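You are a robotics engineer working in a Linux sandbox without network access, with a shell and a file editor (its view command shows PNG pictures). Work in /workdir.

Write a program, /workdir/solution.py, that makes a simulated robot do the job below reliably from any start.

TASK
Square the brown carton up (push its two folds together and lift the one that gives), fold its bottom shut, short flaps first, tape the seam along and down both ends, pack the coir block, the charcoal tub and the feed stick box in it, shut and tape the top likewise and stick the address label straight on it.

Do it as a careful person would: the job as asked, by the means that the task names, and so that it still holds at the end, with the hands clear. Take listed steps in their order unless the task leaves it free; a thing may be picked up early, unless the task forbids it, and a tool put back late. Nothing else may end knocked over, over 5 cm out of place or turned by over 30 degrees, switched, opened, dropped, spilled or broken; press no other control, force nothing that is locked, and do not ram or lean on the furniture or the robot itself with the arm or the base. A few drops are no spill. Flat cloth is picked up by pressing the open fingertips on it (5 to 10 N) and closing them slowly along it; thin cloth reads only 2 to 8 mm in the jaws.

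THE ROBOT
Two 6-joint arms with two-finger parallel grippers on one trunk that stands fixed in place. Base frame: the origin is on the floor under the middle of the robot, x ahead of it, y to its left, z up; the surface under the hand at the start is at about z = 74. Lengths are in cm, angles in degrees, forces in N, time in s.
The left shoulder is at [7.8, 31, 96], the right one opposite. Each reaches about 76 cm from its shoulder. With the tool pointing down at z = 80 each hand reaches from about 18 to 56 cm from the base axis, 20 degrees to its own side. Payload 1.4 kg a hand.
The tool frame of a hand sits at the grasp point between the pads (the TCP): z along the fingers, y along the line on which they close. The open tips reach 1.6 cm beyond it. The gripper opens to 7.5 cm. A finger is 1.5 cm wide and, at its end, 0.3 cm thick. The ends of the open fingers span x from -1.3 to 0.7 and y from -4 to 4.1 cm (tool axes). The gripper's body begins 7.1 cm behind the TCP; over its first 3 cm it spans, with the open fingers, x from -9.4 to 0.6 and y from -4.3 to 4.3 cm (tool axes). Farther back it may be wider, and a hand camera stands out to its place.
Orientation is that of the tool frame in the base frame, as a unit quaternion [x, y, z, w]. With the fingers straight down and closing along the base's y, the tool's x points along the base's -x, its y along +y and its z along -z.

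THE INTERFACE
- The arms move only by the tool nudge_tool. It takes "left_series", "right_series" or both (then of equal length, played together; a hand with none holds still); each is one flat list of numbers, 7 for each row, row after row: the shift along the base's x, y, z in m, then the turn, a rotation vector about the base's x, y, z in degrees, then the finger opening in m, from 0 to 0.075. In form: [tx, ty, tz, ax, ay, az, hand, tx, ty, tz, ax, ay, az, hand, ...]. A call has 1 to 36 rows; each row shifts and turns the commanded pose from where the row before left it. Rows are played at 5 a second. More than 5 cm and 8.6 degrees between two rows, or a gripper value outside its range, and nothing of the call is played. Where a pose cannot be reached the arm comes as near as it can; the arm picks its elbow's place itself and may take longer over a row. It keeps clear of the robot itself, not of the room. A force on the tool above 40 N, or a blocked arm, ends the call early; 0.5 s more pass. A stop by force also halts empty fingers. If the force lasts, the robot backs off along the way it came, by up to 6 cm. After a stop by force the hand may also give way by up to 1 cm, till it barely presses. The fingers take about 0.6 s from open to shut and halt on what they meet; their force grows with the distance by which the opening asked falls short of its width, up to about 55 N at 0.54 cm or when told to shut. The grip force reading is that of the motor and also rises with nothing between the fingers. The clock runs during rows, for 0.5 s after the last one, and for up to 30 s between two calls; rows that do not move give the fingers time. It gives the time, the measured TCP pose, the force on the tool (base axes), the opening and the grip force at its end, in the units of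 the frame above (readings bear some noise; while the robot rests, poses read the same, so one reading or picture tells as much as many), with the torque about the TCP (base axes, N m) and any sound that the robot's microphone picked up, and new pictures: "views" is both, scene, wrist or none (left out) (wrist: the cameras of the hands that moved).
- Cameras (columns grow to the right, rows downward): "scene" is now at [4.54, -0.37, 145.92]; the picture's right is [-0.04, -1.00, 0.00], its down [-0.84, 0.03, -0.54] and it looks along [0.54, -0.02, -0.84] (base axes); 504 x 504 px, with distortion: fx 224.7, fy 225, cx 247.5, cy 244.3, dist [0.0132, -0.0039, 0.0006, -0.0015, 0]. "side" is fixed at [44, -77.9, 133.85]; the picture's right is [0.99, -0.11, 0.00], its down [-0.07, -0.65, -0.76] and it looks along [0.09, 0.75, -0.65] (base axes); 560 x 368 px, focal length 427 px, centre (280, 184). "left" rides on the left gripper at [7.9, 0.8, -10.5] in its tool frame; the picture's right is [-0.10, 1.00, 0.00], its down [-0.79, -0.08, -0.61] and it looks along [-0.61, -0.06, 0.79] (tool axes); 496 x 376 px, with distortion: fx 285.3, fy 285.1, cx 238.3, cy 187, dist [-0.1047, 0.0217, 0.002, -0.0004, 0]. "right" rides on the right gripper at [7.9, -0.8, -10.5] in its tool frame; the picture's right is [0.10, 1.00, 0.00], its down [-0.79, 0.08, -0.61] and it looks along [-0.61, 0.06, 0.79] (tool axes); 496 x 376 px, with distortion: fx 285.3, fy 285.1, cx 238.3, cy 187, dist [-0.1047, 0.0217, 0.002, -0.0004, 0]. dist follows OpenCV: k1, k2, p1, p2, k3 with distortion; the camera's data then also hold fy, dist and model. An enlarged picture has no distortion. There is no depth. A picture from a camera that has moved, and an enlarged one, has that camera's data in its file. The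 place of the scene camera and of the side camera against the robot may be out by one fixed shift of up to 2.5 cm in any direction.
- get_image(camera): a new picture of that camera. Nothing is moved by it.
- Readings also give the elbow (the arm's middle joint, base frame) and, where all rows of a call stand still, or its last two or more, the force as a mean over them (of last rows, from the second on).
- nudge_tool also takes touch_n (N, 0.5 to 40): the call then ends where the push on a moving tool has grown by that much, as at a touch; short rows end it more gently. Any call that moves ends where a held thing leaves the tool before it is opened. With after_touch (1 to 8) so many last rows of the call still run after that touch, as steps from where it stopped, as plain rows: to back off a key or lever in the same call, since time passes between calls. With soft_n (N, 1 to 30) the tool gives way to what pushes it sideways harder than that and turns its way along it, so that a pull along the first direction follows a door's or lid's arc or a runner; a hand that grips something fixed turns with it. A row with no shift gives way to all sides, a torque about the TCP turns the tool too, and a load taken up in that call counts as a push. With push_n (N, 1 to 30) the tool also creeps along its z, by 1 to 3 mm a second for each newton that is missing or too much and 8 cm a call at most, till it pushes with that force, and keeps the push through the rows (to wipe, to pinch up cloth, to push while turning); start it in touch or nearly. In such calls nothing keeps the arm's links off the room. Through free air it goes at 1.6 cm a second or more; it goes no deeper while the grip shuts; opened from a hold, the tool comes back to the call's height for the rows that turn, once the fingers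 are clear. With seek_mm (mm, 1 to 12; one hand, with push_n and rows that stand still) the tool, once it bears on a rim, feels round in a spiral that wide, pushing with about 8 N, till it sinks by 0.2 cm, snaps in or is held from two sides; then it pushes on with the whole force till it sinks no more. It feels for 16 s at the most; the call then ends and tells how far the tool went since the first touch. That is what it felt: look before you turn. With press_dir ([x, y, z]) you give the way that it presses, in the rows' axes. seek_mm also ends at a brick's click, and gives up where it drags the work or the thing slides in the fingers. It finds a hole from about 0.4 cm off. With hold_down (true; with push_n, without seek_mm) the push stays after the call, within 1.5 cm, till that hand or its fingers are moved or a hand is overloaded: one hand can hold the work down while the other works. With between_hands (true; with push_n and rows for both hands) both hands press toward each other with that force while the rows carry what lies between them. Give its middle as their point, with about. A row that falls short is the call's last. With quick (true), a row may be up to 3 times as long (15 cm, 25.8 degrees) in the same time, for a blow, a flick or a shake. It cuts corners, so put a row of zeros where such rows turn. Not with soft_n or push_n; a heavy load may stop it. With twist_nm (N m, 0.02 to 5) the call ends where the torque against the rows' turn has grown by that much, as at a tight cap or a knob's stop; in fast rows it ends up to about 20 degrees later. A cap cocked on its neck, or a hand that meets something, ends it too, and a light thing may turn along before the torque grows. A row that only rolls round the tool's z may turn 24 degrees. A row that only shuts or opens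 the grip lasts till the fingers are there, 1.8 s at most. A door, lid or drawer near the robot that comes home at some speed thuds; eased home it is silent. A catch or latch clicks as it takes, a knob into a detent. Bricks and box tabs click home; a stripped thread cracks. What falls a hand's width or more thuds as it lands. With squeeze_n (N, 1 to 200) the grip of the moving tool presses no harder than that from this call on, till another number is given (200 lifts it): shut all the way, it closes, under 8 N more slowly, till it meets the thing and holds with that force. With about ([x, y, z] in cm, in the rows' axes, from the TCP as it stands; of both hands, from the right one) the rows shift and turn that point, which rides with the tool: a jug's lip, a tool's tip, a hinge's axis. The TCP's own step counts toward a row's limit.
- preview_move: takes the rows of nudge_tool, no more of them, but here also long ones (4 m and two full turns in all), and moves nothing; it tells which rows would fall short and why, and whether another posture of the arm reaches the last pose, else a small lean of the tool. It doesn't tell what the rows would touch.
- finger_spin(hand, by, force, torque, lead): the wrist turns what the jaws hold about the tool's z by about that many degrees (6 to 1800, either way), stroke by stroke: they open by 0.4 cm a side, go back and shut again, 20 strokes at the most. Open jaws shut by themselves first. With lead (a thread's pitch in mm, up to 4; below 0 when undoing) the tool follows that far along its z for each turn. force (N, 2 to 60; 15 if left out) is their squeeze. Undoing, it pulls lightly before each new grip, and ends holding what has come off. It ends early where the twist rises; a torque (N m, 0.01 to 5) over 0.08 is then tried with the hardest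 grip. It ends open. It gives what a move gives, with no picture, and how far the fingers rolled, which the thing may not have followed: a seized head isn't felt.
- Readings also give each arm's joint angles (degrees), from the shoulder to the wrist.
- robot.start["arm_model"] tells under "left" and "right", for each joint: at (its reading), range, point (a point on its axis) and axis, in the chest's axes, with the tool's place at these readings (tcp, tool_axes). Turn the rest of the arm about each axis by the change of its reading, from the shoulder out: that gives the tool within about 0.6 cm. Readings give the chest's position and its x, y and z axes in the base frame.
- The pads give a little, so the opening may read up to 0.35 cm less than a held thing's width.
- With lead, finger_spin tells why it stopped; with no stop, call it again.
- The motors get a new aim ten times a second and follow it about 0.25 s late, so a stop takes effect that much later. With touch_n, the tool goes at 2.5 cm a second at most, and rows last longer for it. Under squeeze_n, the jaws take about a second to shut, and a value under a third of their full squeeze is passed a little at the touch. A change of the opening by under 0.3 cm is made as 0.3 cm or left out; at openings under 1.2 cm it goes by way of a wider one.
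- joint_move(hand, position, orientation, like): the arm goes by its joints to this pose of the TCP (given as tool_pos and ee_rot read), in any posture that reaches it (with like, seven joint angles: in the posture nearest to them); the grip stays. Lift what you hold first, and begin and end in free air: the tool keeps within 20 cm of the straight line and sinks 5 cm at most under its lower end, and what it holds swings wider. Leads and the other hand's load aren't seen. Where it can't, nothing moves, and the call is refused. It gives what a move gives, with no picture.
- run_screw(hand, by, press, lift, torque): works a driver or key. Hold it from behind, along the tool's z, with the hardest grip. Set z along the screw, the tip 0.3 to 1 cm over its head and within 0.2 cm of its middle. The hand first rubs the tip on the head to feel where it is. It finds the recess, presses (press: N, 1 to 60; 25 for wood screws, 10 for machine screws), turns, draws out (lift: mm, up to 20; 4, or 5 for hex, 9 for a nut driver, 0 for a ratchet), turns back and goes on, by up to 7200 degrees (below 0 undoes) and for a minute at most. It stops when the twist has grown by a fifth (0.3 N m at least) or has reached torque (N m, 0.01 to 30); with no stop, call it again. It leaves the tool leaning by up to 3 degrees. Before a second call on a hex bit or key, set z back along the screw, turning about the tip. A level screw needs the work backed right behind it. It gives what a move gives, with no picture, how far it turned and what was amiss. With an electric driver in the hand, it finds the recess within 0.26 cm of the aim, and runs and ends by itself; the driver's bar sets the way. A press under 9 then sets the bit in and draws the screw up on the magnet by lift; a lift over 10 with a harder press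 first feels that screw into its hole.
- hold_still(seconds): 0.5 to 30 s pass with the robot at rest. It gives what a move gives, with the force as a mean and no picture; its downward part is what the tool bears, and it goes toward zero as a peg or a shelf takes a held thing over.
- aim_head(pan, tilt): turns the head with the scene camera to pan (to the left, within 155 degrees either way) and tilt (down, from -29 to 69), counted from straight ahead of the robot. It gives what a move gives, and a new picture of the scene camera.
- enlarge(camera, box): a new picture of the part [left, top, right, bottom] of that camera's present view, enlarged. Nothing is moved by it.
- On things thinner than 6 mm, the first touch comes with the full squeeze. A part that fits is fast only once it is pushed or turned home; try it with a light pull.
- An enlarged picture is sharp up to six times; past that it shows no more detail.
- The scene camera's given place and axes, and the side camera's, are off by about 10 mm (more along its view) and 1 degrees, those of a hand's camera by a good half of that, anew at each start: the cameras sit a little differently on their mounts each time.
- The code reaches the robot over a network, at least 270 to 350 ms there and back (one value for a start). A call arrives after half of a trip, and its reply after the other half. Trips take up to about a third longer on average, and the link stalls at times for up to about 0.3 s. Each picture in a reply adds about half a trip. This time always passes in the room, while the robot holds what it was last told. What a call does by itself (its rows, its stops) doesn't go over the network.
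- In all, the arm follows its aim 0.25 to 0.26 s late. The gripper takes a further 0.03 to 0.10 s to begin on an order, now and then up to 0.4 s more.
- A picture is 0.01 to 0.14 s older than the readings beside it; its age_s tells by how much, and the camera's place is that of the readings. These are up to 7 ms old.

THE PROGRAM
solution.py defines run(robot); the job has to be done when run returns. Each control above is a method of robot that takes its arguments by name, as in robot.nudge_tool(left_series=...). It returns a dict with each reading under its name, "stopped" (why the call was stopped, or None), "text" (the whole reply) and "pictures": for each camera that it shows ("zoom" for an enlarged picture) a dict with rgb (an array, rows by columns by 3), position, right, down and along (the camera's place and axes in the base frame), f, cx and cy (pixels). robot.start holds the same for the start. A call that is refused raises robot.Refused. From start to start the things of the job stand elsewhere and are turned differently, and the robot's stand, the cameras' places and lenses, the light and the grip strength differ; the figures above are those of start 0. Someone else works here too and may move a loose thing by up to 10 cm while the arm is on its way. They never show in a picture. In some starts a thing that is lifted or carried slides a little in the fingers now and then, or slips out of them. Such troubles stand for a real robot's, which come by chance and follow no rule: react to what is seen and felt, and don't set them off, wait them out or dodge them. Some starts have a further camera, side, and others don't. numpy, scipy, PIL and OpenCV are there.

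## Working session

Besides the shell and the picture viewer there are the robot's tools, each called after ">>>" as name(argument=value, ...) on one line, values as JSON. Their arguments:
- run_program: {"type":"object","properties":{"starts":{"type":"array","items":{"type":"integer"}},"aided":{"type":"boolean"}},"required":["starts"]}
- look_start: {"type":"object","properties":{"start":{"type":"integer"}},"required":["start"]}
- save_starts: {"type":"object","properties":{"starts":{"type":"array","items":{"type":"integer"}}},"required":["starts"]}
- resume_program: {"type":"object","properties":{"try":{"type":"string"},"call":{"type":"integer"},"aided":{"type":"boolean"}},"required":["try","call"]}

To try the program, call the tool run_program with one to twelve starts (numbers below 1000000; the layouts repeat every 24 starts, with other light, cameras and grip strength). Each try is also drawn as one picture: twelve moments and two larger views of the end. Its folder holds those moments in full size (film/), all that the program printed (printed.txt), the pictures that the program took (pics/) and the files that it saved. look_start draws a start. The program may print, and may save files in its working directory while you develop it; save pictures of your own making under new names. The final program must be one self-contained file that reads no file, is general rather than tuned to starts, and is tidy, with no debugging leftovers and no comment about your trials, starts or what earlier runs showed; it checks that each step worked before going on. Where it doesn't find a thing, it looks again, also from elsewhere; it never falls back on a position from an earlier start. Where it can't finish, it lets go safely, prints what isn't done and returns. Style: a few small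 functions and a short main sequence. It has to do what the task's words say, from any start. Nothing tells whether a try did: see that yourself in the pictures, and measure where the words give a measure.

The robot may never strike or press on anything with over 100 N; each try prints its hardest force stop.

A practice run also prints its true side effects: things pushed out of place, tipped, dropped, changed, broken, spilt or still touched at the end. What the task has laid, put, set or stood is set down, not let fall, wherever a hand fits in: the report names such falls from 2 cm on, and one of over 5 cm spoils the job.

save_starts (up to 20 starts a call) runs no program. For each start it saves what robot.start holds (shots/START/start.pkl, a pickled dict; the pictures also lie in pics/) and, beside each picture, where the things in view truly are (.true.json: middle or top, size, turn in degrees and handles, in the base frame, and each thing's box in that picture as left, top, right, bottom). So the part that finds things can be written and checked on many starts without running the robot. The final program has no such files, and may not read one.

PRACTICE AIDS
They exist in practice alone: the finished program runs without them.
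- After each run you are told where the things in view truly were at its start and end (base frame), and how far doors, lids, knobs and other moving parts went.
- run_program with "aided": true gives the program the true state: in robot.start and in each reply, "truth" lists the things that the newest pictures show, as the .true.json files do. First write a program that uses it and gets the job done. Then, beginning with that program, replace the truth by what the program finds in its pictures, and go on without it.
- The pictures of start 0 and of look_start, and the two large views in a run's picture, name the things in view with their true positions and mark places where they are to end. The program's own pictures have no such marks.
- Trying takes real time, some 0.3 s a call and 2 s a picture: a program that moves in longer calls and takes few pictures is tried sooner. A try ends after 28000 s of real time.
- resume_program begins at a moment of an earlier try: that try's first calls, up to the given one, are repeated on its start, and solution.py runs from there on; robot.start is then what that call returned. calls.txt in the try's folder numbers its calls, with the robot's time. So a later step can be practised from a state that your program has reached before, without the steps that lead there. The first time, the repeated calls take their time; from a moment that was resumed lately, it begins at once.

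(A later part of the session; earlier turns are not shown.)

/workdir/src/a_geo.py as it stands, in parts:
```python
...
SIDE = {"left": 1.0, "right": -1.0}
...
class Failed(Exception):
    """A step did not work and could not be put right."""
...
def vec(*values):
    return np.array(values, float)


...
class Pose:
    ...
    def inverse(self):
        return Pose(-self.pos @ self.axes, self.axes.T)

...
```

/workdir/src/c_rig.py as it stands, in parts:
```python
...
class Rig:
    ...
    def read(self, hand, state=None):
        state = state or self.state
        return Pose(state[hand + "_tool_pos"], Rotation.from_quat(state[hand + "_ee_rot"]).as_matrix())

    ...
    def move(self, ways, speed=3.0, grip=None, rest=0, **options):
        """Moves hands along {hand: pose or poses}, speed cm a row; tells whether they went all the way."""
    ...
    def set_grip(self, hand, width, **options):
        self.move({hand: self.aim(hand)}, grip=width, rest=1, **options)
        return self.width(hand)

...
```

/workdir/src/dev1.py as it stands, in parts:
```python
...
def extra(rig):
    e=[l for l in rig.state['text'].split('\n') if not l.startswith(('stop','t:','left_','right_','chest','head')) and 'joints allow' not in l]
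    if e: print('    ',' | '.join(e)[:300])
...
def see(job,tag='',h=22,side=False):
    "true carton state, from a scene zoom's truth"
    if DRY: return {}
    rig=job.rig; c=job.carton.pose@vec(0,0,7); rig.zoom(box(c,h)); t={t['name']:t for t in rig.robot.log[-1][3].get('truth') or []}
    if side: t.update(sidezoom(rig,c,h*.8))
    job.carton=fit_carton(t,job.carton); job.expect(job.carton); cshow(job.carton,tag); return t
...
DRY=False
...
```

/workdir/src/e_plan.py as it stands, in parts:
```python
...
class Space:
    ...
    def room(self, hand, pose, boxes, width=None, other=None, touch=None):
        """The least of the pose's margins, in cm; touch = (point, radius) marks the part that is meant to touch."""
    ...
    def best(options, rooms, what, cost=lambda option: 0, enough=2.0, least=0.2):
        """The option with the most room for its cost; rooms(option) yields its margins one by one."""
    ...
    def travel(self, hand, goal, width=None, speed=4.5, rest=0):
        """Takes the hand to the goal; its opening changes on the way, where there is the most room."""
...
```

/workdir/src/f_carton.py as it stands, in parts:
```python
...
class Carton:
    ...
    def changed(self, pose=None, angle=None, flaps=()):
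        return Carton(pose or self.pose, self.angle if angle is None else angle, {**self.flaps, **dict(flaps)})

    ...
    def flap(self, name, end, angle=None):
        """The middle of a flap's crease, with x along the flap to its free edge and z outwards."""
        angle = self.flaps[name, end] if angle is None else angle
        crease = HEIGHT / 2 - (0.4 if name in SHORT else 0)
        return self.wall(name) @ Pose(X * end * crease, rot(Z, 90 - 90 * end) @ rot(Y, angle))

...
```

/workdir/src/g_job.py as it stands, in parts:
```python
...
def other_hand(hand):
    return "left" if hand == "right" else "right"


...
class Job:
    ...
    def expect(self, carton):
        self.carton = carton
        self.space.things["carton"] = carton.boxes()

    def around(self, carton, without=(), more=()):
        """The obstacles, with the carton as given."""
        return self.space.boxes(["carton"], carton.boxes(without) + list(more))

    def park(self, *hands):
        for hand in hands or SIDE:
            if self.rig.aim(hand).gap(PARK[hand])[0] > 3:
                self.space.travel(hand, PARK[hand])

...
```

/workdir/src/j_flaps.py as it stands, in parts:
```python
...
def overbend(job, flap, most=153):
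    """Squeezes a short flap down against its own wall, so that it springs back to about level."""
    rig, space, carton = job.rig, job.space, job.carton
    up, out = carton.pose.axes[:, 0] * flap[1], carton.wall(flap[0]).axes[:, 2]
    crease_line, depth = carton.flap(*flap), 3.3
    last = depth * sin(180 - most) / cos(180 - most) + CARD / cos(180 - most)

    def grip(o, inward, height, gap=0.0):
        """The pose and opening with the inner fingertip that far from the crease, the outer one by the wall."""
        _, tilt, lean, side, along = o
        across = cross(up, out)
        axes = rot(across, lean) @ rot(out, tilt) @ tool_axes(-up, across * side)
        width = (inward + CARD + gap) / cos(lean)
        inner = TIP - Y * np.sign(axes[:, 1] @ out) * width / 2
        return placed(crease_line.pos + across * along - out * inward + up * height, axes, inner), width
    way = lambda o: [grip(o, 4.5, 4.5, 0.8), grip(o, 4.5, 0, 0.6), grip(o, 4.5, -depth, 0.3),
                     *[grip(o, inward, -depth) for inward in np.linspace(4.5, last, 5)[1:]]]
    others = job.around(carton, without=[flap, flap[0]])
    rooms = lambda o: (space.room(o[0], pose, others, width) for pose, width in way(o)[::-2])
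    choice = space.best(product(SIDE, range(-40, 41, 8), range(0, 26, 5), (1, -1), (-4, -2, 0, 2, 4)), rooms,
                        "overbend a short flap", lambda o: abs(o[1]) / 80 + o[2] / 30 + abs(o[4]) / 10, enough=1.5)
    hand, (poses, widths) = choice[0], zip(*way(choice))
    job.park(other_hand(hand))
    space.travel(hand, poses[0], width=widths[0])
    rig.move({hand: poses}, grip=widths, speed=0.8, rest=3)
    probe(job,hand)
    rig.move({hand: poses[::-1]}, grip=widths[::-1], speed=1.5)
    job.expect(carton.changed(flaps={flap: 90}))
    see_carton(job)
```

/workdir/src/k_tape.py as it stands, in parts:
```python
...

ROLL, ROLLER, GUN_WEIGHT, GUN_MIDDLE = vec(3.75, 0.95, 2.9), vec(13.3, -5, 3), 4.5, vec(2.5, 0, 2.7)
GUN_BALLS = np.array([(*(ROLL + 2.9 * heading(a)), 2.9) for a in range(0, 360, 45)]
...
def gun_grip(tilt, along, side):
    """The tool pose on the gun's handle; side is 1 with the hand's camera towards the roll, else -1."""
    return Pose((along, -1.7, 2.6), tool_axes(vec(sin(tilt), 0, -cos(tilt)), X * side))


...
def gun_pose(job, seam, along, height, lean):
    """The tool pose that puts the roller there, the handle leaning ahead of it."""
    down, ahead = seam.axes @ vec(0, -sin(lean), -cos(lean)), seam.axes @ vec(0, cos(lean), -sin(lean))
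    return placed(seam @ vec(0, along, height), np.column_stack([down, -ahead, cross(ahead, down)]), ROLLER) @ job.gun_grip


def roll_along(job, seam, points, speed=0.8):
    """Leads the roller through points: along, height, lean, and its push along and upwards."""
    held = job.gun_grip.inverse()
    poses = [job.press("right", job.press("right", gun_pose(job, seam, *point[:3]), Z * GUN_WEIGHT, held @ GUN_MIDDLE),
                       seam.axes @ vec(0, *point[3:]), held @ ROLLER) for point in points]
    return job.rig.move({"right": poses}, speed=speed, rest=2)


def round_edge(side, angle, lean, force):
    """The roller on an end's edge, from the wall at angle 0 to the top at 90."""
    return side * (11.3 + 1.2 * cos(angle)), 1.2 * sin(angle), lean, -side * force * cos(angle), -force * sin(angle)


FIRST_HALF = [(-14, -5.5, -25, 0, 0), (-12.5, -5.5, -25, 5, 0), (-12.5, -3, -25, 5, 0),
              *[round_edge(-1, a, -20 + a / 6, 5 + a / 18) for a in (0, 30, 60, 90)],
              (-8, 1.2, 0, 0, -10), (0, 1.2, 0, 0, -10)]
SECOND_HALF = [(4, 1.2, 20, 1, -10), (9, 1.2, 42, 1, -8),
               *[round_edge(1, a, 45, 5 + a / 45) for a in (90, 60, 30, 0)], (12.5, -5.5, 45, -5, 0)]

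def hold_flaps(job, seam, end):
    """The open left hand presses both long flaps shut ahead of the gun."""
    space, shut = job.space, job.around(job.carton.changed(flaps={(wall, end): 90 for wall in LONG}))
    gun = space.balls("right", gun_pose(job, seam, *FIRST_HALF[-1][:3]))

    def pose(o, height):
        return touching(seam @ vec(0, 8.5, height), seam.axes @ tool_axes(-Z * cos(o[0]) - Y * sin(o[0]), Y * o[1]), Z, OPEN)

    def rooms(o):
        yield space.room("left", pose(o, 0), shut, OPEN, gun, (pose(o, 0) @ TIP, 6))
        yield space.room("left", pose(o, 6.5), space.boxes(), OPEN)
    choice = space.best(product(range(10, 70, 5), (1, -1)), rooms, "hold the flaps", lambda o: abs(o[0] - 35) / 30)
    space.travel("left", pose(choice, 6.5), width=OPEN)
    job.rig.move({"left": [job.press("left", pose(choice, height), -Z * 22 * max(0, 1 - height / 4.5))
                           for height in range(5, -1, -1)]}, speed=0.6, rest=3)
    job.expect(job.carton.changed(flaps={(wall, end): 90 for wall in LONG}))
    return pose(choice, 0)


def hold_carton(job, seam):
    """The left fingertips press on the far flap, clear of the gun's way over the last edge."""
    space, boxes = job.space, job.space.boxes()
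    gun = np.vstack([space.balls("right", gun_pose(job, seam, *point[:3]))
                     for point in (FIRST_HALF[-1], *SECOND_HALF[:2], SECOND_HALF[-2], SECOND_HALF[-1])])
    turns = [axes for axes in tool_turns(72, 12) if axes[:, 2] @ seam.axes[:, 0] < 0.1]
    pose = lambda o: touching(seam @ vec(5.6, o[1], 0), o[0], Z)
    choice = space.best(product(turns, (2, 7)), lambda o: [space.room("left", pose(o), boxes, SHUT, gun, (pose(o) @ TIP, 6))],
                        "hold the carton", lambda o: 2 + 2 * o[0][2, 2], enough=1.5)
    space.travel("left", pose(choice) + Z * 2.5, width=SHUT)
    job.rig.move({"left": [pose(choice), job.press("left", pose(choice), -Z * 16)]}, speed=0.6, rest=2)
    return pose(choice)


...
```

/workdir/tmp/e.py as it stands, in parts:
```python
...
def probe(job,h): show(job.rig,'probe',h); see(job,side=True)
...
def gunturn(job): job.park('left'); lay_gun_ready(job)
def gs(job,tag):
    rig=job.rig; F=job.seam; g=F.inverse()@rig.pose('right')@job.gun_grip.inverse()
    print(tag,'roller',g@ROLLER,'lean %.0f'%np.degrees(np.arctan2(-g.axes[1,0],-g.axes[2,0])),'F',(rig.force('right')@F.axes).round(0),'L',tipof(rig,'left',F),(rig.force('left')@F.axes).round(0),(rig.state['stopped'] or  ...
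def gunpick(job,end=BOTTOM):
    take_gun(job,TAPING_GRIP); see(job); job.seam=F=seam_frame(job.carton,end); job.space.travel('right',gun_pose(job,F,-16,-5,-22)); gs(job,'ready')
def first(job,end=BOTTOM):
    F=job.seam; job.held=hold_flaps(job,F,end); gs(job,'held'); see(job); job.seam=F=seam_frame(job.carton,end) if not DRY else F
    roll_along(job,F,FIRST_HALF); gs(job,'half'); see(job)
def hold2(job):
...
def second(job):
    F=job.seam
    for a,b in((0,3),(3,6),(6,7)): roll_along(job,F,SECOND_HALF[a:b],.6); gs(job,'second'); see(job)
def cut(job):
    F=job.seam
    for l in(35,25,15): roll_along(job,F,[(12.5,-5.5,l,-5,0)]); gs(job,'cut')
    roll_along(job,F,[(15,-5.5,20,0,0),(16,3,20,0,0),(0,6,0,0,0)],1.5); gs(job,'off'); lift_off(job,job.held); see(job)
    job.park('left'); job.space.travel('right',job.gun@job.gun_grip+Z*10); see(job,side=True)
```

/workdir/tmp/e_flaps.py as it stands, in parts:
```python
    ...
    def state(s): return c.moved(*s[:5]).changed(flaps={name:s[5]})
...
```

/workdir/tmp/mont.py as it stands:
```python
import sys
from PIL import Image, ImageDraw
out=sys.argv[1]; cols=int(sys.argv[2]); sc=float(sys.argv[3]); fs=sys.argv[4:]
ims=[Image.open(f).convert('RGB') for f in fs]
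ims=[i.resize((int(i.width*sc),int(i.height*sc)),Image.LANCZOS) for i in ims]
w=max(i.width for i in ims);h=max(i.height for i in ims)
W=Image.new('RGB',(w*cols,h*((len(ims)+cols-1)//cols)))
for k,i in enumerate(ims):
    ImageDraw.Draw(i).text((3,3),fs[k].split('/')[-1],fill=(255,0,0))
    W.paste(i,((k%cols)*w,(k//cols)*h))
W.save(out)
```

>>> resume_program(try="033_start0", call=70, aided=true)

```text
start 0: the program ran to its end; ended at 526 s after 122 calls; force stops 0; side effects: swap carton left is still touched; swap gun is still touched; picture: runs/056_start0/film.png
truly, at the start (base frame, cm): coir block middle [48.6, 3.6, 75.8], turned 7.0 degrees; brown carton inside top [40.8, -13.5, 81.8], turned -93.0 degrees; charcoal tub middle [68.4, -2.0, 76.8], turned -6.0 degrees; feed stick box middle [50.8, 15.9, 75.5], turned -97.0 degrees; address label middle [62.9, 12.0, 81.5], turned -83.0 degrees; brown carton back bottom flap middle [35.5, -28.2, 75.1], turned to 0.0 degrees (shut 90.0, open 0.0); brown carton front bottom flap middle [36.3, -13.2, 74.2], turned to 0.0 degrees (shut 90.0, open 0.0); brown carton right bottom flap middle [35.7, -31.7, 74.4], turned to -0.0 degrees (shut 90.0, open 0.0); brown carton left bottom flap middle [36.9, -9.7, 74.8], turned to 0.0 degrees (shut 90.0, open 0.0); brown carton back wall middle [44.4, -28.7, 75.1], turned to 178.0 degrees (shut 90.0, open 0.0); brown carton right wall middle [44.1, -32.2, 74.4], turned to 2.0 degrees (shut 90.0, open 0.0); brown carton left wall middle [45.4, -10.2, 74.8], turned to 2.0 degrees (shut 90.0, open 0.0); brown carton back top flap middle [53.2, -29.2, 75.1], turned to 0.0 degrees (shut 90.0, open 0.0); brown carton front top flap middle [54.1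, -14.2, 74.2], turned to 0.0 degrees (shut 90.0, open 0.0); brown carton left top flap middle [53.9, -10.7, 74.8], turned to 0.0 degrees (shut 90.0, open 0.0); green tape gun middle [46.9, -49.0, 76.9], turned 5.0 degrees
truly, at the end (base frame, cm): brown carton middle [27.4, -11.9, 86.5], turned 1.0 degrees; coir block middle [48.8, 4.1, 75.8], turned 3.0 degrees; brown carton inside top [26.5, -4.3, 90.8], turned 1.0 degrees; charcoal tub middle [68.4, -2.0, 76.8], turned -6.0 degrees; feed stick box middle [50.8, 15.9, 75.5], turned -97.0 degrees; address label middle [62.9, 12.0, 81.5], turned -83.0 degrees; green tape gun middle [45.1, -54.7, 85.0], turned 50.0 degrees; yellow cloth middle [79.8, -50.2, 76.5], its own corners [[86.6, -43.8, 74.1], [81.1, -52.2, 74.1], [71.6, -63.4, 74.1], [75.9, -40.9, 74.4]], 25% lying open; brown carton back wall middle [27.7, 3.4, 86.5], turned to 92.5 degrees (shut 90.0, open 0.0); brown carton back bottom flap middle [26.5, 0.4, 93.8], turned to 52.7 degrees (shut 90.0, open 0.0); brown carton back top flap middle [29.2, 3.4, 77.8], turned to 1.0 degrees (shut 90.0, open 0.0)
truly, parts that move: brown carton back bottom flap turns from 90 (shut) to 0 (open) degrees: 0 at the start, -18 to 90.3 on the way, 52.7 at the end; brown carton front bottom flap turns from 90 (shut) to 0 (open) degrees: 0 at the start, -3.8 to 90.3 on the way, 52.7 at the end; brown carton right bottom flap turns from 90 (shut) to 0 (open) degrees: -0 at the start, -0.3 to 153.4 on the way, 88.8 at the end; brown carton left bottom flap turns from 90 (shut) to 0 (open) degrees: 0 at the start, 0 to 152.6 on the way, 88.7 at the end; brown carton back wall turns from 90 (shut) to 0 (open) degrees: 178 at the start, 45 to 178 on the way, 92.5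 at the end; brown carton right wall turns from 90 (shut) to 0 (open) degrees: 2 at the start, 2 to 135 on the way, 87.5 at the end; brown carton left wall turns from 90 (shut) to 0 (open) degrees: 2 at the start, 2 to 135 on the way, 87.5 at the end; brown carton back top flap turns from 90 (shut) to 0 (open) degrees: 0 at the start, -0.7 to 1.8 on the way, 1 at the end
1] room 1.8 0s
    carton [ 43.8 -19.8  28.3  90. ] roll -0 z -0.1 ang 87.4 bb=-6 fb=36 lb=88 rb=88
   > fold a flap ['left', 74, 9.5, -90, -1] room 1.3 0s
    carton [ 43.9 -20.   28.8  90. ] roll 0 z -0.1 ang 87.4 bb=36 fb=35 lb=88 rb=88
-- longs done, call 144, t 379
   > move the tape gun [0, 1] room 1.8 0s
  gun want [ 45.32 -54.21  74.  ] 50 is [45.2, -54.3, 76.9] 50.0 0
-- gunturn done, call 155, t 408
    carton [ 43.9 -20.   28.8  90. ] roll 0 z -0.1 ang 87.4 bb=36 fb=35 lb=88 rb=88
ready roller [ -0.43 -15.57  -5.6 ] lean -23 F [-3.  3. -4.] L [12.32 64.2   5.34] [-0. -0.  1.] 
-- gunpick done, call 162, t 432
   > hold the flaps [35, 1] room 0.6 0s
held roller [ -0.44 -15.53  -5.64] lean -23 F [-1. -0. -3.] L [-0.05  9.13 -1.37] [-0.  3. 23.] 
    carton [ 43.9 -20.   28.7  90. ] roll 0 z -0.1 ang 87.4 bb=90 fb=90 lb=90 rb=90
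half roller [-1.25 -9.31  0.18] lean 16 F [  1. -12.  -1.] L [-0.07 10.09 -1.32] [ 1.  8. 31.] 
    carton [ 43.5 -19.3  28.6  90.2] roll -3 z -0.1 ang 87.5 bb=90 fb=90 lb=90 rb=90
-- first done, call 168, t 454
   > hold the carton [(array([-0.2, -0.8, -0.5]), array([-0.5, -0.4,  0.8])), 7] room 1.5 0s
hold2 roller [-3.56  1.15 -2.25] lean -3 F [-1.  1. -4.] L [ 6.43  8.04 -0.44] [-3.  2.  0.] 
    carton [29.4 -9.4 43.4 86.3] roll -4 z -1.2 ang 88.5 bb=53 fb=53 lb=88 rb=88 ft=2
-- hold2 done, call 174, t 470
second roller [-0.62 10.94  0.47] lean 45 F [ 3. -6. -3.] L [ 6.44  8.03 -0.44] [-2.  0.  1.] 
    carton [28.9 -3.1 65.8 89.2] roll -12 z -1.2 ang 92.4 bb=53 fb=39 lb=89 rb=88
second roller [-1.52  9.25  1.2 ] lean 51 F [-0. -1. -4.] L [ 6.44  8.03 -0.45] [-0.  1. -0.] 
    carton [29.8 -4.2 62.3 87.1] roll -6 z -1.3 ang 90.8 bb=53 fb=42 lb=88 rb=88
second roller [-0.72  8.57 -2.55] lean 54 F [ 3. -2.  1.] L [ 6.44  8.03 -0.45] [-0.  1. -1.] 
    carton [28.8 -5.6 73.  89.9] roll -0 z -0.2 ang 91.3 bb=68 fb=69 lb=89 rb=89
-- second done, call 181, t 489
cut roller [-0.87  8.23 -3.46] lean 43 F [ 2. -0. -4.] L [ 6.44  8.03 -0.45] [0. 2. 0.] 
cut roller [-0.76  8.03 -4.16] lean 33 F [ 0. -1. -4.] L [ 6.44  8.03 -0.46] [-0.  0.  0.] 
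cut roller [-0.28  8.26 -4.66] lean 22 F [ 1.  1. -3.] L [ 6.44  8.03 -0.46] [-1. -0. -1.] 
off roller [-0.16  0.03  6.29] lean -0 F [-1.  1. -5.] L [ 6.44  8.03 -0.47] [-1.  1.  1.] 
    carton [  27.6   -4.2 -268.8   90.2] roll -10 z -1.9 ang 87.5 bb=53 fb=53 lb=89 rb=89
    carton [  27.6   -4.2 -268.6   90.3] roll -10 z -1.9 ang 87.5 bb=53 fb=53 lb=89 rb=89
-- cut done, call 192, t 524
```

```bash
cd /workdir && head -32 runs/056_start0/printed.txt | cut -c1-200; tail -45 runs/056_start0/calls.txt | head -24; ls runs/056_start0/pics | tail -32 | head -14
```

```text
-- init done, call 70, t 195
   > stand the carton up ['left', -4, -50, -1] room 1.2 0s
    carton [ 42.2 -19.7  28.5  89.9] roll 0 z -0.1 ang 83.0 bb=-6
-- up done, call 81, t 227
   > fold a flap ['right', 50, 2, -10, -1] room 1.4 0s
    carton [ 42.8 -19.9  27.6  89.9] roll 0 z -0.1 ang 83.4 bb=-6 lb=23
   > fold a flap ['right', 50, 4, 10, 1] room 1.3 0s
    carton [ 42.9 -19.8  28.3  90. ] roll -0 z -0.1 ang 82.9 bb=-6 lb=23 rb=22
-- pre done, call 101, t 267
   > push a short flap in [(array([ 0.6, -0.5, -0.7]), array([-0.8, -0.2, -0.6]))] room 1.6 0s
   > push a short flap in [(array([ 0.2,  0.7, -0.7]), array([-0.5, -0.5, -0.7]))] room 1.0 1s
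    carton [ 43.3 -20.   28.9  90. ] roll 0 z -0.1 ang 87.1 bb=-6 lb=53 rb=58
-- shorts done, call 108, t 289
   > overbend a short flap ['left', -24, 25, 1, 0] room 1.5 0s
  !! call 111 ['stopped in row 19 (left hand): the held thing left the tool; the commanded pose is now the measured one'] [[53.7, 33.2, 0.0, 87.5, 30.4, 109.1, 78.4]]
probe l t303 pos [ 37.52 -10.82  88.78] lag [0. 0. 0.] [0. 0. 0.] F [ 0.1 -0.7 -0.9] w 2.4 stopped in row 19 (left hand): the held thing left the tool;
    carton [ 43.3 -20.2  30.3  89.9] roll 0 z -0.1 ang 86.0 bb=-6 lb=153 rb=57
    carton [ 43.2 -19.8  29.4  89.9] roll 0 z -0.1 ang 87.4 bb=-6 lb=100 rb=57
   > overbend a short flap ['right', 24, 25, -1, 0] room 1.4 0s
  !! call 119 ['stopped in row 19 (right hand): the held thing left the tool; the commanded pose is now the measured one'] [[-9.1, 36.6, 0.0, 79.9, 55.5, 58.3, -30.4]]
probe r t327 pos [ 48.33 -29.64  88.79] lag [0. 0. 0.] [0. 0. 0.] F [-0.8  0.  -0.5] w 2.43 stopped in row 19 (right hand): the held thing left the tool
    carton [ 43.6 -19.8  28.1  90. ] roll -0 z -0.1 ang 87.4 bb=-6 lb=87 rb=153
    carton [ 43.6 -20.   28.2  90. ] roll -0 z -0.1 ang 87.4 bb=-6 lb=87 rb=94
-- overb done, call 124, t 331
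   > fold a flap ['left', 74, 9.5, 80, 1] room 1.8 0s
    carton [ 43.8 -19.8  28.3  90. ] roll -0 z -0.1 ang 87.4 bb=-6 fb=36 lb=88 rb=88
   > fold a flap ['left', 74, 9.5, -90, -1] room 1.3 0s
    carton [ 43.9 -20.   28.8  90. ] roll 0 z -0.1 ang 87.4 bb=36 fb=35 lb=88 rb=88
-- longs done, call 144, t 379
   > move the tape gun [0, 1] room 1.8 0s
  gun want [ 45.32 -54.21  74.  ] 50 is [45.2, -54.3, 76.9] 50.0 0
-- gunturn done, call 155, t 408
148 395.4 s nudge_tool
149 397.0 s nudge_tool
150 398.5 s nudge_tool
151 402.3 s nudge_tool
152 404.8 s nudge_tool
153 406.2 s nudge_tool
154 407.9 s nudge_tool
155 408.2 s enlarge
156 416.8 s nudge_tool
157 419.4 s nudge_tool
158 421.7 s nudge_tool
159 423.5 s nudge_tool
160 424.9 s nudge_tool
161 425.3 s enlarge
162 431.7 s nudge_tool
163 437.2 s nudge_tool
164 443.1 s nudge_tool
165 443.4 s enlarge
166 451.7 s nudge_tool
167 454.5 s nudge_tool
168 454.8 s enlarge
169 457.9 s nudge_tool
170 462.1 s nudge_tool
171 466.1 s nudge_tool
167_zoom.json
167_zoom.png
168_zoom.json
168_zoom.png
178_zoom.json
178_zoom.png
179_zoom.json
179_zoom.png
191_zoom.json
191_zoom.png
198_zoom.json
198_zoom.png
203_zoom.json
203_zoom.png
```

```bash
cd /workdir && grep -n "heard\|ready\|held\|half" runs/056_start0/printed.txt | cut -c1-160; cd runs/056_start0/pics; python3 ../../../tmp/mont.py ../../../tmp/a.png 3 0.9 198_zoom.png 203_zoom.png $(ls | grep png | tail -12 | head -1) ; ls | grep png | tail -14; cat ../../049_start0/printed.txt | cut -c1-170
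```

```text
15:  !! call 111 ['stopped in row 19 (left hand): the held thing left the tool; the commanded pose is now the measured one'] [[53.7, 33.2, 0.0, 87.5, 30.4, 109.
16:probe l t303 pos [ 37.52 -10.82  88.78] lag [0. 0. 0.] [0. 0. 0.] F [ 0.1 -0.7 -0.9] w 2.4 stopped in row 19 (left hand): the held thing left the tool;
20:  !! call 119 ['stopped in row 19 (right hand): the held thing left the tool; the commanded pose is now the measured one'] [[-9.1, 36.6, 0.0, 79.9, 55.5, 58.
21:probe r t327 pos [ 48.33 -29.64  88.79] lag [0. 0. 0.] [0. 0. 0.] F [-0.8  0.  -0.5] w 2.43 stopped in row 19 (right hand): the held thing left the tool
34:ready roller [ -0.43 -15.57  -5.6 ] lean -23 F [-3.  3. -4.] L [12.32 64.2   5.34] [-0. -0.  1.] 
37:held roller [ -0.44 -15.53  -5.64] lean -23 F [-1. -0. -3.] L [-0.05  9.13 -1.37] [-0.  3. 23.] 
39:half roller [-1.25 -9.31  0.18] lean 16 F [  1. -12.  -1.] L [-0.07 10.09 -1.32] [ 1.  8. 31.] 
178_zoom.png
179_zoom.png
191_zoom.png
198_zoom.png
203_zoom.png
206_zoom.png
212_zoom.png
213_zoom.png
216_zoom.png
218_zoom.png
220_zoom.png
227_zoom.png
232_zoom.png
233_zoom.png
near roller [ -0.16 -14.13  -5.22] lean -25 axis [-1.  0.  0.] F [ 0.  1. -2.] w 2.19 
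wall roller [  0.08 -11.84  -5.23] lean -26 axis [-1.  0.  0.] F [ 1. -7. -4.] w 2.19 
     heard: rip
    carton [ 30.53 -14.77  86.55] u [-0.  0. -1.] v [-0.16  0.99  0.  ] ang 88.8 bb=90 fb=88 lb=90 rb=90 bt=3 ft=-1 err 0.18
up roller [ -0.03 -11.87  -2.87] lean -26 axis [-1.  0.  0.] F [ 1. -4. -6.] w 2.19 
     heard: rip
up roller [-1.12 -8.92  0.87] lean -27 axis [-1.   -0.04  0.03] F [ 0. -0. -5.] w 2.19 
     heard: rip
    carton [ 30.62 -14.73  86.57] u [-0. -0. -1.] v [-0.16  0.99 -0.  ] ang 88.8 bb=90 fb=89 lb=90 rb=90 bt=3 ft=-2 err 0.17
edge roller [-1.33 -9.29  0.26] lean -9 axis [-1.   -0.03  0.05] F [-0.  0.  6.] w 2.18 
    carton [ 30.83 -14.71  86.56] u [-0.  0. -1.] v [-0.16  0.99  0.  ] ang 88.8 bb=90 fb=90 lb=90 rb=90 bt=5 ft=-4 err 0.18
top roller [-0.57 -8.35  0.25] lean 1 axis [-1.    0.    0.02] F [-1. -2.  5.] w 2.19 
     heard: rip
top roller [-0.41 -5.22  0.24] lean 2 axis [-1.    0.    0.02] F [ 0. -2.  6.] w 2.19 
     heard: rip
top roller [-0.53 -1.58  0.24] lean 3 axis [-1.    0.01  0.02] F [-0. -2.  5.] w 2.19 
     heard: rip
    carton [ 30.89 -14.69  86.56] u [-0.  0. -1.] v [-0.16  0.99  0.  ] ang 88.8 bb=90 fb=90 lb=90 rb=90 bt=5 ft=-4 err 0.20
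-- first done, call 190, t 446
```

View /workdir/tmp/a.png

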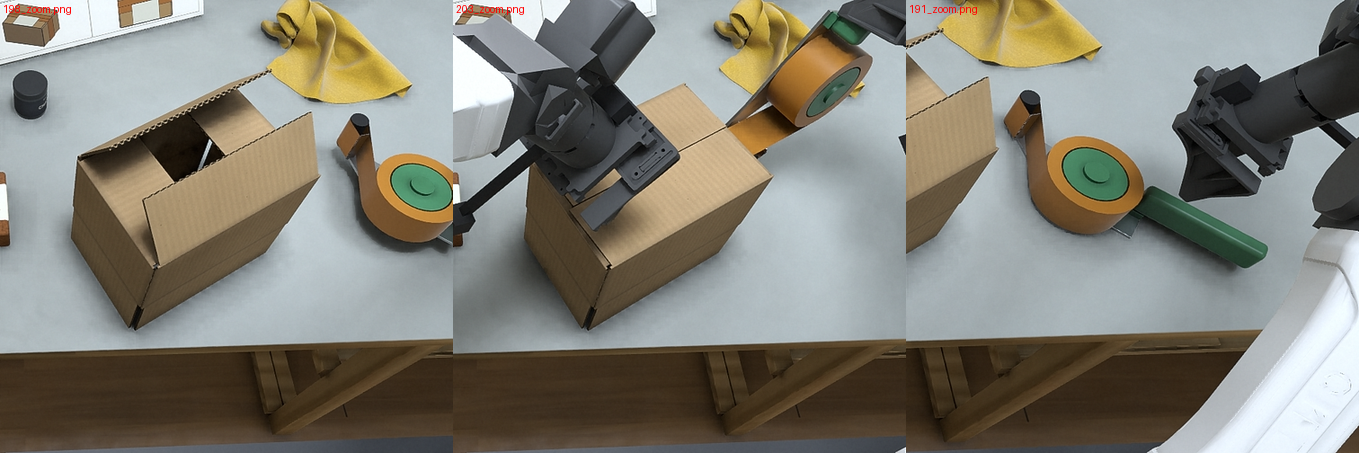

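```bash
cd /workdir/runs/056_start0/pics; python3 ../../../tmp/mont.py ../../../tmp/a.png 2 1.2 206_zoom.png 212_zoom.png; sed -n 39,42p ../printed.txt | cut -c1-200
```

```text
half roller [-1.25 -9.31  0.18] lean 16 F [  1. -12.  -1.] L [-0.07 10.09 -1.32] [ 1.  8. 31.] 
    carton [ 43.5 -19.3  28.6  90.2] roll -3 z -0.1 ang 87.5 bb=90 fb=90 lb=90 rb=90
-- first done, call 168, t 454
   > hold the carton [(array([-0.2, -0.8, -0.5]), array([-0.5, -0.4,  0.8])), 7] room 1.5 0s
```

View /workdir/tmp/a.png

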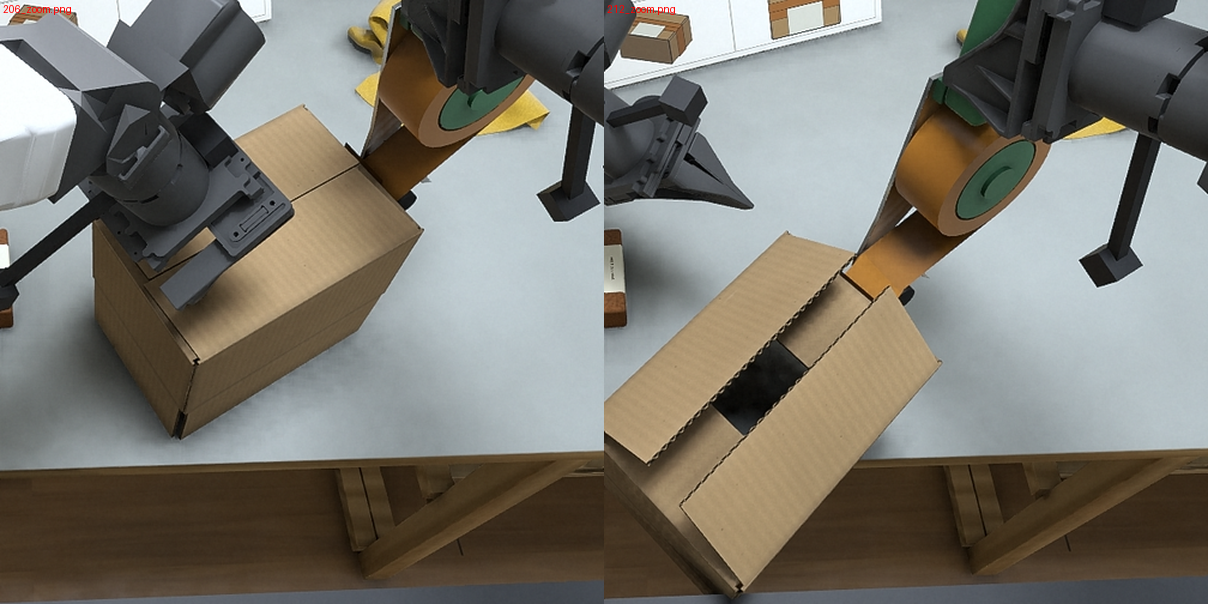

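```bash
cd /workdir
python3 - <<'EOF'
s=open('src/k_tape.py').read()
s=s.replace("vec(13.3, -5, 3)","vec(14.2, -5.1, 3)")
a=s.index('def round_edge('); b=s.index('def hold_flaps(')
s=s[:a]+'''def roller_place(job, seam):
    return seam.inverse() @ (job.rig.pose("right") @ (job.gun_grip.inverse() @ ROLLER))


def tape_first_end(job, seam):
    """Rolls the tape up the first wall till the roller is felt to slip over the edge; gives the seam as felt."""
    roll_along(job, seam, [(-14, -5.5, -25, 0, 0), (-12.5, -5.5, -25, 5, 0), (-12.5, -2.5, -25, 5, 0)])
    wall = roller_place(job, seam)[1]
    gs(job,'wall')
    for height in np.arange(-1.8, 4, 0.7):
        roll_along(job, seam, [(-12.5, height, -25, 4, 0)])
        gs(job,'up %.1f'%height)
        if roller_place(job, seam)[1] > wall + 1.2:
            seam += Z * (height - 0.5)
            roll_along(job, seam, [(-9, 1.2, -15, 1, -8), (-6, 1.2, 0, 1, -10), (0, 1.2, 0, 1, -10)])
            return seam
    raise Failed("the tape gun did not get over the first edge")


def tape_last_end(job, seam):
    """Rolls on till the roller is felt to drop off the edge, then down the last wall."""
    roll_along(job, seam, [(4, 1.2, 20, 1, -10), (8.5, 1.2, 45, 1, -6)])
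    top = roller_place(job, seam)[2]
    gs(job,'top')
    for along in np.arange(9.2, 16, 0.7):
        roll_along(job, seam, [(along, 1.2, 45, 1, -6)])
        gs(job,'on %.1f'%along)
        if roller_place(job, seam)[2] < top - 0.8:
            roll_along(job, seam, [(along + 0.8, -1.5, 45, -1, 0), (along + 0.8, -2, 45, -5, 0), (along + 0.8, -5.5, 45, -5, 0)])
            return along + 0.8
    raise Failed("the tape gun did not get over the last edge")


'''+s[b:]
s=s.replace("*FIRST_HALF[-1][:3]","0, 1.2, 0")
s=s.replace('''gun_pose(job, seam, *point[:3]))
                     for point in (FIRST_HALF[-1], *SECOND_HALF[:2], SECOND_HALF[-2], SECOND_HALF[-1])])''','''gun_pose(job, seam, *point))
                     for point in ((0, 1.2, 0), (4, 1.2, 20), (8.5, 1.2, 45), (12.5, 0, 45), (12.5, -5.5, 45))])''')
open('src/k_tape.py','w').write(s)
s=open('tmp/e.py').read()
s=s.replace("    roll_along(job,F,FIRST_HALF); gs(job,'half'); see(job)","    job.seam=tape_first_end(job,F) if not DRY else (roll_along(job,F,[(0,1.2,0,0,0)]),F)[1]; gs(job,'half'); see(job)")
s=s.replace("    for a,b in((0,3),(3,6),(6,7)): roll_along(job,F,SECOND_HALF[a:b],.6); gs(job,'second'); see(job)","    job.along=tape_last_end(job,F) if not DRY else 12.5; gs(job,'down'); see(job)")
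s=s.replace("(12.5,-5.5,l,-5,0)]); gs(job,'cut')","(job.along,-5.5,l,-5,0)]); gs(job,'cut')")
s=s.replace("def gs(job,tag):\n","def gs(job,tag):\n    if DRY: return\n")
s=s.replace("; extra(rig)\n","; extra(rig)\n").replace("(rig.state['stopped'] or '')[:50]); extra(rig)","(rig.state['stopped'] or '')[:50],[l for l in rig.state['text'].split('\\n') if 'heard' in l])")
open('tmp/e.py','w').write(s)
EOF
./m gunpick,first,hold2,second,cut 056 gunturn | tail -4
```

```text
-- hold2 done, call 168, t 452
-- second done, call 168, t 452
-- cut done, call 175, t 483
resume 056_start0 call 155
```

>>> resume_program(try="056_start0", call=155, aided=true)

```text
start 0: the program ran to its end; ended at 502 s after 34 calls; force stops 0; side effects: swap carton back bottom is still touched; swap carton front top is still touched; swap gun is still touched; picture: runs/057_start0/film.png
truly, at the start (base frame, cm): coir block middle [48.6, 3.6, 75.8], turned 7.0 degrees; brown carton inside top [40.8, -13.5, 81.8], turned -93.0 degrees; charcoal tub middle [68.4, -2.0, 76.8], turned -6.0 degrees; feed stick box middle [50.8, 15.9, 75.5], turned -97.0 degrees; address label middle [62.9, 12.0, 81.5], turned -83.0 degrees; brown carton back bottom flap middle [35.5, -28.2, 75.1], turned to 0.0 degrees (shut 90.0, open 0.0); brown carton front bottom flap middle [36.3, -13.2, 74.2], turned to 0.0 degrees (shut 90.0, open 0.0); brown carton right bottom flap middle [35.7, -31.7, 74.4], turned to -0.0 degrees (shut 90.0, open 0.0); brown carton left bottom flap middle [36.9, -9.7, 74.8], turned to 0.0 degrees (shut 90.0, open 0.0); brown carton back wall middle [44.4, -28.7, 75.1], turned to 178.0 degrees (shut 90.0, open 0.0); brown carton right wall middle [44.1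, -32.2, 74.4], turned to 2.0 degrees (shut 90.0, open 0.0); brown carton left wall middle [45.4, -10.2, 74.8], turned to 2.0 degrees (shut 90.0, open 0.0); brown carton back top flap middle [53.2, -29.2, 75.1], turned to 0.0 degrees (shut 90.0, open 0.0); brown carton front top flap middle [54.1, -14.2, 74.2], turned to 0.0 degrees (shut 90.0, open 0.0); brown carton left top flap middle [53.9, -10.7, 74.8], turned to 0.0 degrees (shut 90.0, open 0.0); green tape gun middle [46.9, -49.0, 76.9], turned 5.0 degrees
truly, at the end (base frame, cm): brown carton middle [19.9, -16.8, 88.2], turned -108.0 degrees; coir block middle [48.8, 4.1, 75.8], turned 3.0 degrees; brown carton inside top [27.4, -18.5, 92.5], turned -108.0 degrees; charcoal tub middle [68.4, -2.0, 76.8], turned -6.0 degrees; feed stick box middle [50.8, 15.9, 75.5], turned -97.0 degrees; address label middle [62.9, 12.0, 81.5], turned -83.0 degrees; green tape gun middle [24.5, -7.9, 105.4], turned -44.0 degrees; brown carton back bottom flap middle [37.7, -22.7, 91.3], turned to -118.5 degrees (shut 90.0, open 0.0); brown carton left bottom flap middle [30.9, -7.8, 94.8], turned to 1.7 degrees (shut 90.0, open 0.0); brown carton back wall middle [34.3, -22.1, 88.1], turned to 92.6 degrees (shut 90.0, open 0.0); brown carton left wall middle [30.4, -9.0, 86.4], turned to 87.4 degrees (shut 90.0, open 0.0); brown carton front bottom flap middle [20.3, -15.5, 96.9], turned to -1.6 degrees (shut 90.0, open 0.0); brown carton back top flap middle [34.3, -23.6, 79.4], turned to -7.8 degrees (shut 90.0, open 0.0); brown carton left top flap middle [30.0, -10.2, 78.0], turned to -0.4 degrees (shut 90.0, open 0.0); brown carton right bottom flap middle [25.3, -25.8, 93.9], turned to 91.5 degrees (shut 90.0, open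 0.0); brown carton right wall middle [23.7, -30.0, 90.0], turned to 87.4 degrees (shut 90.0, open 0.0)
truly, parts that move: brown carton back bottom flap turns from 90 (shut) to 0 (open) degrees: 0 at the start, -118.5 to 0 on the way, -118.5 at the end; brown carton front bottom flap turns from 90 (shut) to 0 (open) degrees: 0 at the start, -6.2 to 0.1 on the way, -1.6 at the end; brown carton right bottom flap turns from 90 (shut) to 0 (open) degrees: -0 at the start, -0.1 to 152.6 on the way, 91.5 at the end; brown carton left bottom flap turns from 90 (shut) to 0 (open) degrees: 0 at the start, 0 to 152.2 on the way, 1.7 at the end; brown carton back wall turns from 90 (shut) to 0 (open) degrees: 178 at the start, 92.6 to 178 on the way, 92.6 at the end; brown carton right wall turns from 90 (shut) to 0 (open) degrees: 2 at the start, 2 to 87.4 on the way, 87.4 at the end; brown carton left wall turns from 90 (shut) to 0 (open) degrees: 2 at the start, 2 to 87.4 on the way, 87.4 at the end; brown carton back top flap turns from 90 (shut) to 0 (open) degrees: 0 at the start, -14.2 to 2.7 on the way, -7.8 at the end
F [-1. -4. -5.] L [ 0.49 11.21 -1.89] [ 1.  8. 33.]  []
up -1.8 roller [ -0.06 -12.41  -1.83] lean -25 F [ 1. -7. -4.] L [ 0.48 11.2  -1.89] [ 2.  8. 32.]  []
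up -1.1 roller [ -0.07 -12.39  -1.22] lean -25 F [-0. -3. -6.] L [ 0.48 11.2  -1.89] [ 1.  9. 33.]  []
up -0.4 roller [ -0.05 -12.4   -0.51] lean -25 F [ 1. -4. -6.] L [ 0.48 11.2  -1.89] [ 1.  9. 32.]  []
up 0.3 roller [-0.23 -9.48  1.77] lean -31 F [-1. -4. -2.] L [ 0.48 11.18 -1.88] [ 2.  9. 32.]  []
half roller [-2.14  2.42 -0.54] lean -5 F [-1. -3. -3.] L [ 0.49 11.17 -1.68] [ 2.  9. 33.]  []
    carton [ 38.8 -24.7  40.5  89.9] roll 0 z -0.1 ang 87.4 bb=-4 lb=89 rb=94 bt=-2 ft=4
-- first done, call 172, t 462
   > hold the carton [(array([-0.2, -0.7, -0.7]), array([-0.7, -0.3,  0.6])), 7] room 1.1 0s
hold2 roller [-2.07  2.33 -0.51] lean -5 F [-0. -2. -4.] L [ 6.11  7.26 -0.13] [-1.  3. 11.]  []
    carton [ 37.6 -28.1  41.7  90.6] roll -0 z -0.1 ang 87.4 bb=-94 lb=68 rb=92 bt=-14 ft=4
-- hold2 done, call 178, t 479
top roller [-1.82  9.51 -0.85] lean 42 F [-0. -1. -2.] L [ 6.57  7.74 -0.85] [1. 1. 9.]  []
on 9.2 roller [-1.34 10.32 -0.75] lean 42 F [ 1.  1. -2.] L [ 6.56  7.74 -0.87] [ 2.  1. 10.]  []
on 9.9 roller [-1.17 10.97 -0.74] lean 42 F [-1. -3. -5.] L [ 6.56  7.75 -0.88] [3. 1. 8.]  []
on 10.6 roller [-1.15 11.85 -0.63] lean 42 F [-2. -2. -4.] L [ 6.55  7.75 -0.89] [2. 1. 9.]  []
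on 11.3 roller [-1.11 12.59 -0.58] lean 42 F [-1. -2. -5.] L [ 6.55  7.75 -0.9 ] [1. 1. 8.]  []
on 12.0 roller [-0.85 13.45 -0.62] lean 42 F [-0. -3. -3.] L [ 6.54  7.76 -0.93] [2. 2. 9.]  []
on 12.7 roller [-0.76 14.04 -0.69] lean 42 F [-1. -2. -4.] L [ 6.54  7.76 -0.94] [1. 1. 8.]  []
on 13.4 roller [-0.77 14.7  -0.68] lean 42 F [-1. -3. -5.] L [ 6.53  7.76 -0.94] [0. 2. 9.]  []
on 14.1 roller [-0.75 15.46 -0.53] lean 42 F [-1. -2. -6.] L [ 6.53  7.76 -0.95] [1. 1. 8.]  []
on 14.8 roller [-0.66 15.96 -0.36] lean 42 F [-0. -2. -4.] L [ 6.51  7.81 -0.97] [2. 2. 8.]  []
on 15.5 roller [-0.57 16.6  -0.12] lean 42 F [-1. -3. -5.] L [ 6.47  7.87 -0.99] [1. 2. 8.]  []
Traceback (most recent call last):
  File "solution.py", line 1319, in run
    step(job); job.rig.robot=None
    ~~~~^^^^^
  File "solution.py", line 1286, in second
    job.along=tape_last_end(job,F) if not DRY else 12.5; gs(job,'down'); see(job)
              ~~~~~~~~~~~~~^^^^^^^
  File "solution.py", line 1105, in tape_last_end
    raise Failed("the tape gun did not get over the last edge")
sol.Failed: the tape gun did not get over the last edge
```

```bash
cd /workdir; paste runs/056_start0/calls.txt runs/057_start0/calls.txt | sed -n '69,72p;108,126p'; ls runs/057_start0; head -5 runs/057_start0/printed.txt | cut -c1-200
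```

```text
69 194.4 s nudge_tool	69 194.4 s nudge_tool
70 194.8 s enlarge	70 194.8 s enlarge
71 198.7 s nudge_tool	71 198.7 s nudge_tool
72 207.0 s nudge_tool	72 207.0 s nudge_tool
108 290.0 s enlarge	108 289.9 s enlarge
109 295.9 s nudge_tool	109 295.8 s nudge_tool
110 298.9 s nudge_tool	110 298.8 s nudge_tool
111 303.4 s nudge_tool	111 303.5 s nudge_tool
112 303.7 s enlarge	112 303.8 s enlarge
113 304.2 s enlarge	113 304.3 s enlarge
114 307.4 s nudge_tool	114 307.5 s nudge_tool
115 307.8 s enlarge	115 307.9 s enlarge
116 308.3 s enlarge	116 308.4 s enlarge
117 316.4 s nudge_tool	117 316.5 s nudge_tool
118 321.4 s nudge_tool	118 321.6 s nudge_tool
119 326.8 s nudge_tool	119 326.2 s nudge_tool
120 327.1 s enlarge	120 326.6 s enlarge
121 327.6 s enlarge	121 327.1 s enlarge
122 331.0 s nudge_tool	122 330.3 s nudge_tool
123 331.3 s enlarge	123 330.6 s enlarge
124 331.8 s enlarge	124 331.1 s enlarge
125 337.3 s nudge_tool	125 336.6 s nudge_tool
126 344.8 s nudge_tool	126 344.1 s nudge_tool
calls.txt
ck_first.pkl
ck_gunpick.pkl
ck_hold2.pkl
film
film.png
pics
printed.txt
solution.py
    carton [ 39.1 -24.5  40.5  90. ] roll 0 z -0.1 ang 87.4 bb=-4 lb=88 rb=93
ready roller [ -0.23 -15.82  -5.72] lean -23 F [-1.  8. -6.] L [31.81 60.53  5.27] [-0.  0.  0.]  []
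-- gunpick done, call 162, t 432
   > hold the flaps [40, 1] room 2.3 0s
held roller [ -0.24 -15.83  -5.71] lean -23 F [-0.  1. -4.] L [ 0.14 11.25 -1.91] [ 1.  8. 33.]  []
```

```bash
cd /workdir; python3 - <<'EOF'
s=open('src/j_flaps.py').read()
a=s.index("    way = lambda o: [grip(o, 4.5, 4.5"); b=s.index("    job.expect(carton.changed(flaps={flap: 90}))")
s=s[:a]+'''    others = job.around(carton, without=[flap, flap[0]])

    def rooms(o):
        for pose, width in (grip(o, last, -depth), grip(o, 4, -depth, 0.5), grip(o, 4, 4.5, 0.5)):
            yield space.room(o[0], pose, others, width)
    choice = space.best(product(SIDE, range(-40, 41, 8), range(0, 26, 5), (1, -1), (-4, -2, 0, 2, 4)), rooms,
                        "overbend a short flap", lambda o: abs(o[1]) / 80 + o[2] / 30 + abs(o[4]) / 10, enough=1.5)
    hand, (above, wide), (low, _) = choice[0], grip(choice, 4, 4.5, 0.5), grip(choice, 4, -depth, 0.5)
    job.park(other_hand(hand))
    space.travel(hand, above, width=wide)
    rig.move({hand: low}, speed=0.8, rest=1)
    rig.set_grip(hand, grip(choice, last, -depth)[1])
    probe(job,hand)
    rig.set_grip(hand, wide)
    rig.move({hand: above}, speed=1.5)
'''+s[b:]
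open('src/j_flaps.py','w').write(s)
EOF
./m overb,longs,gunturn,gunpick,first,hold2,second,cut 056 shorts | tail -3
```

```text
-- second done, call 160, t 407
-- cut done, call 167, t 438
resume 056_start0 call 108
```

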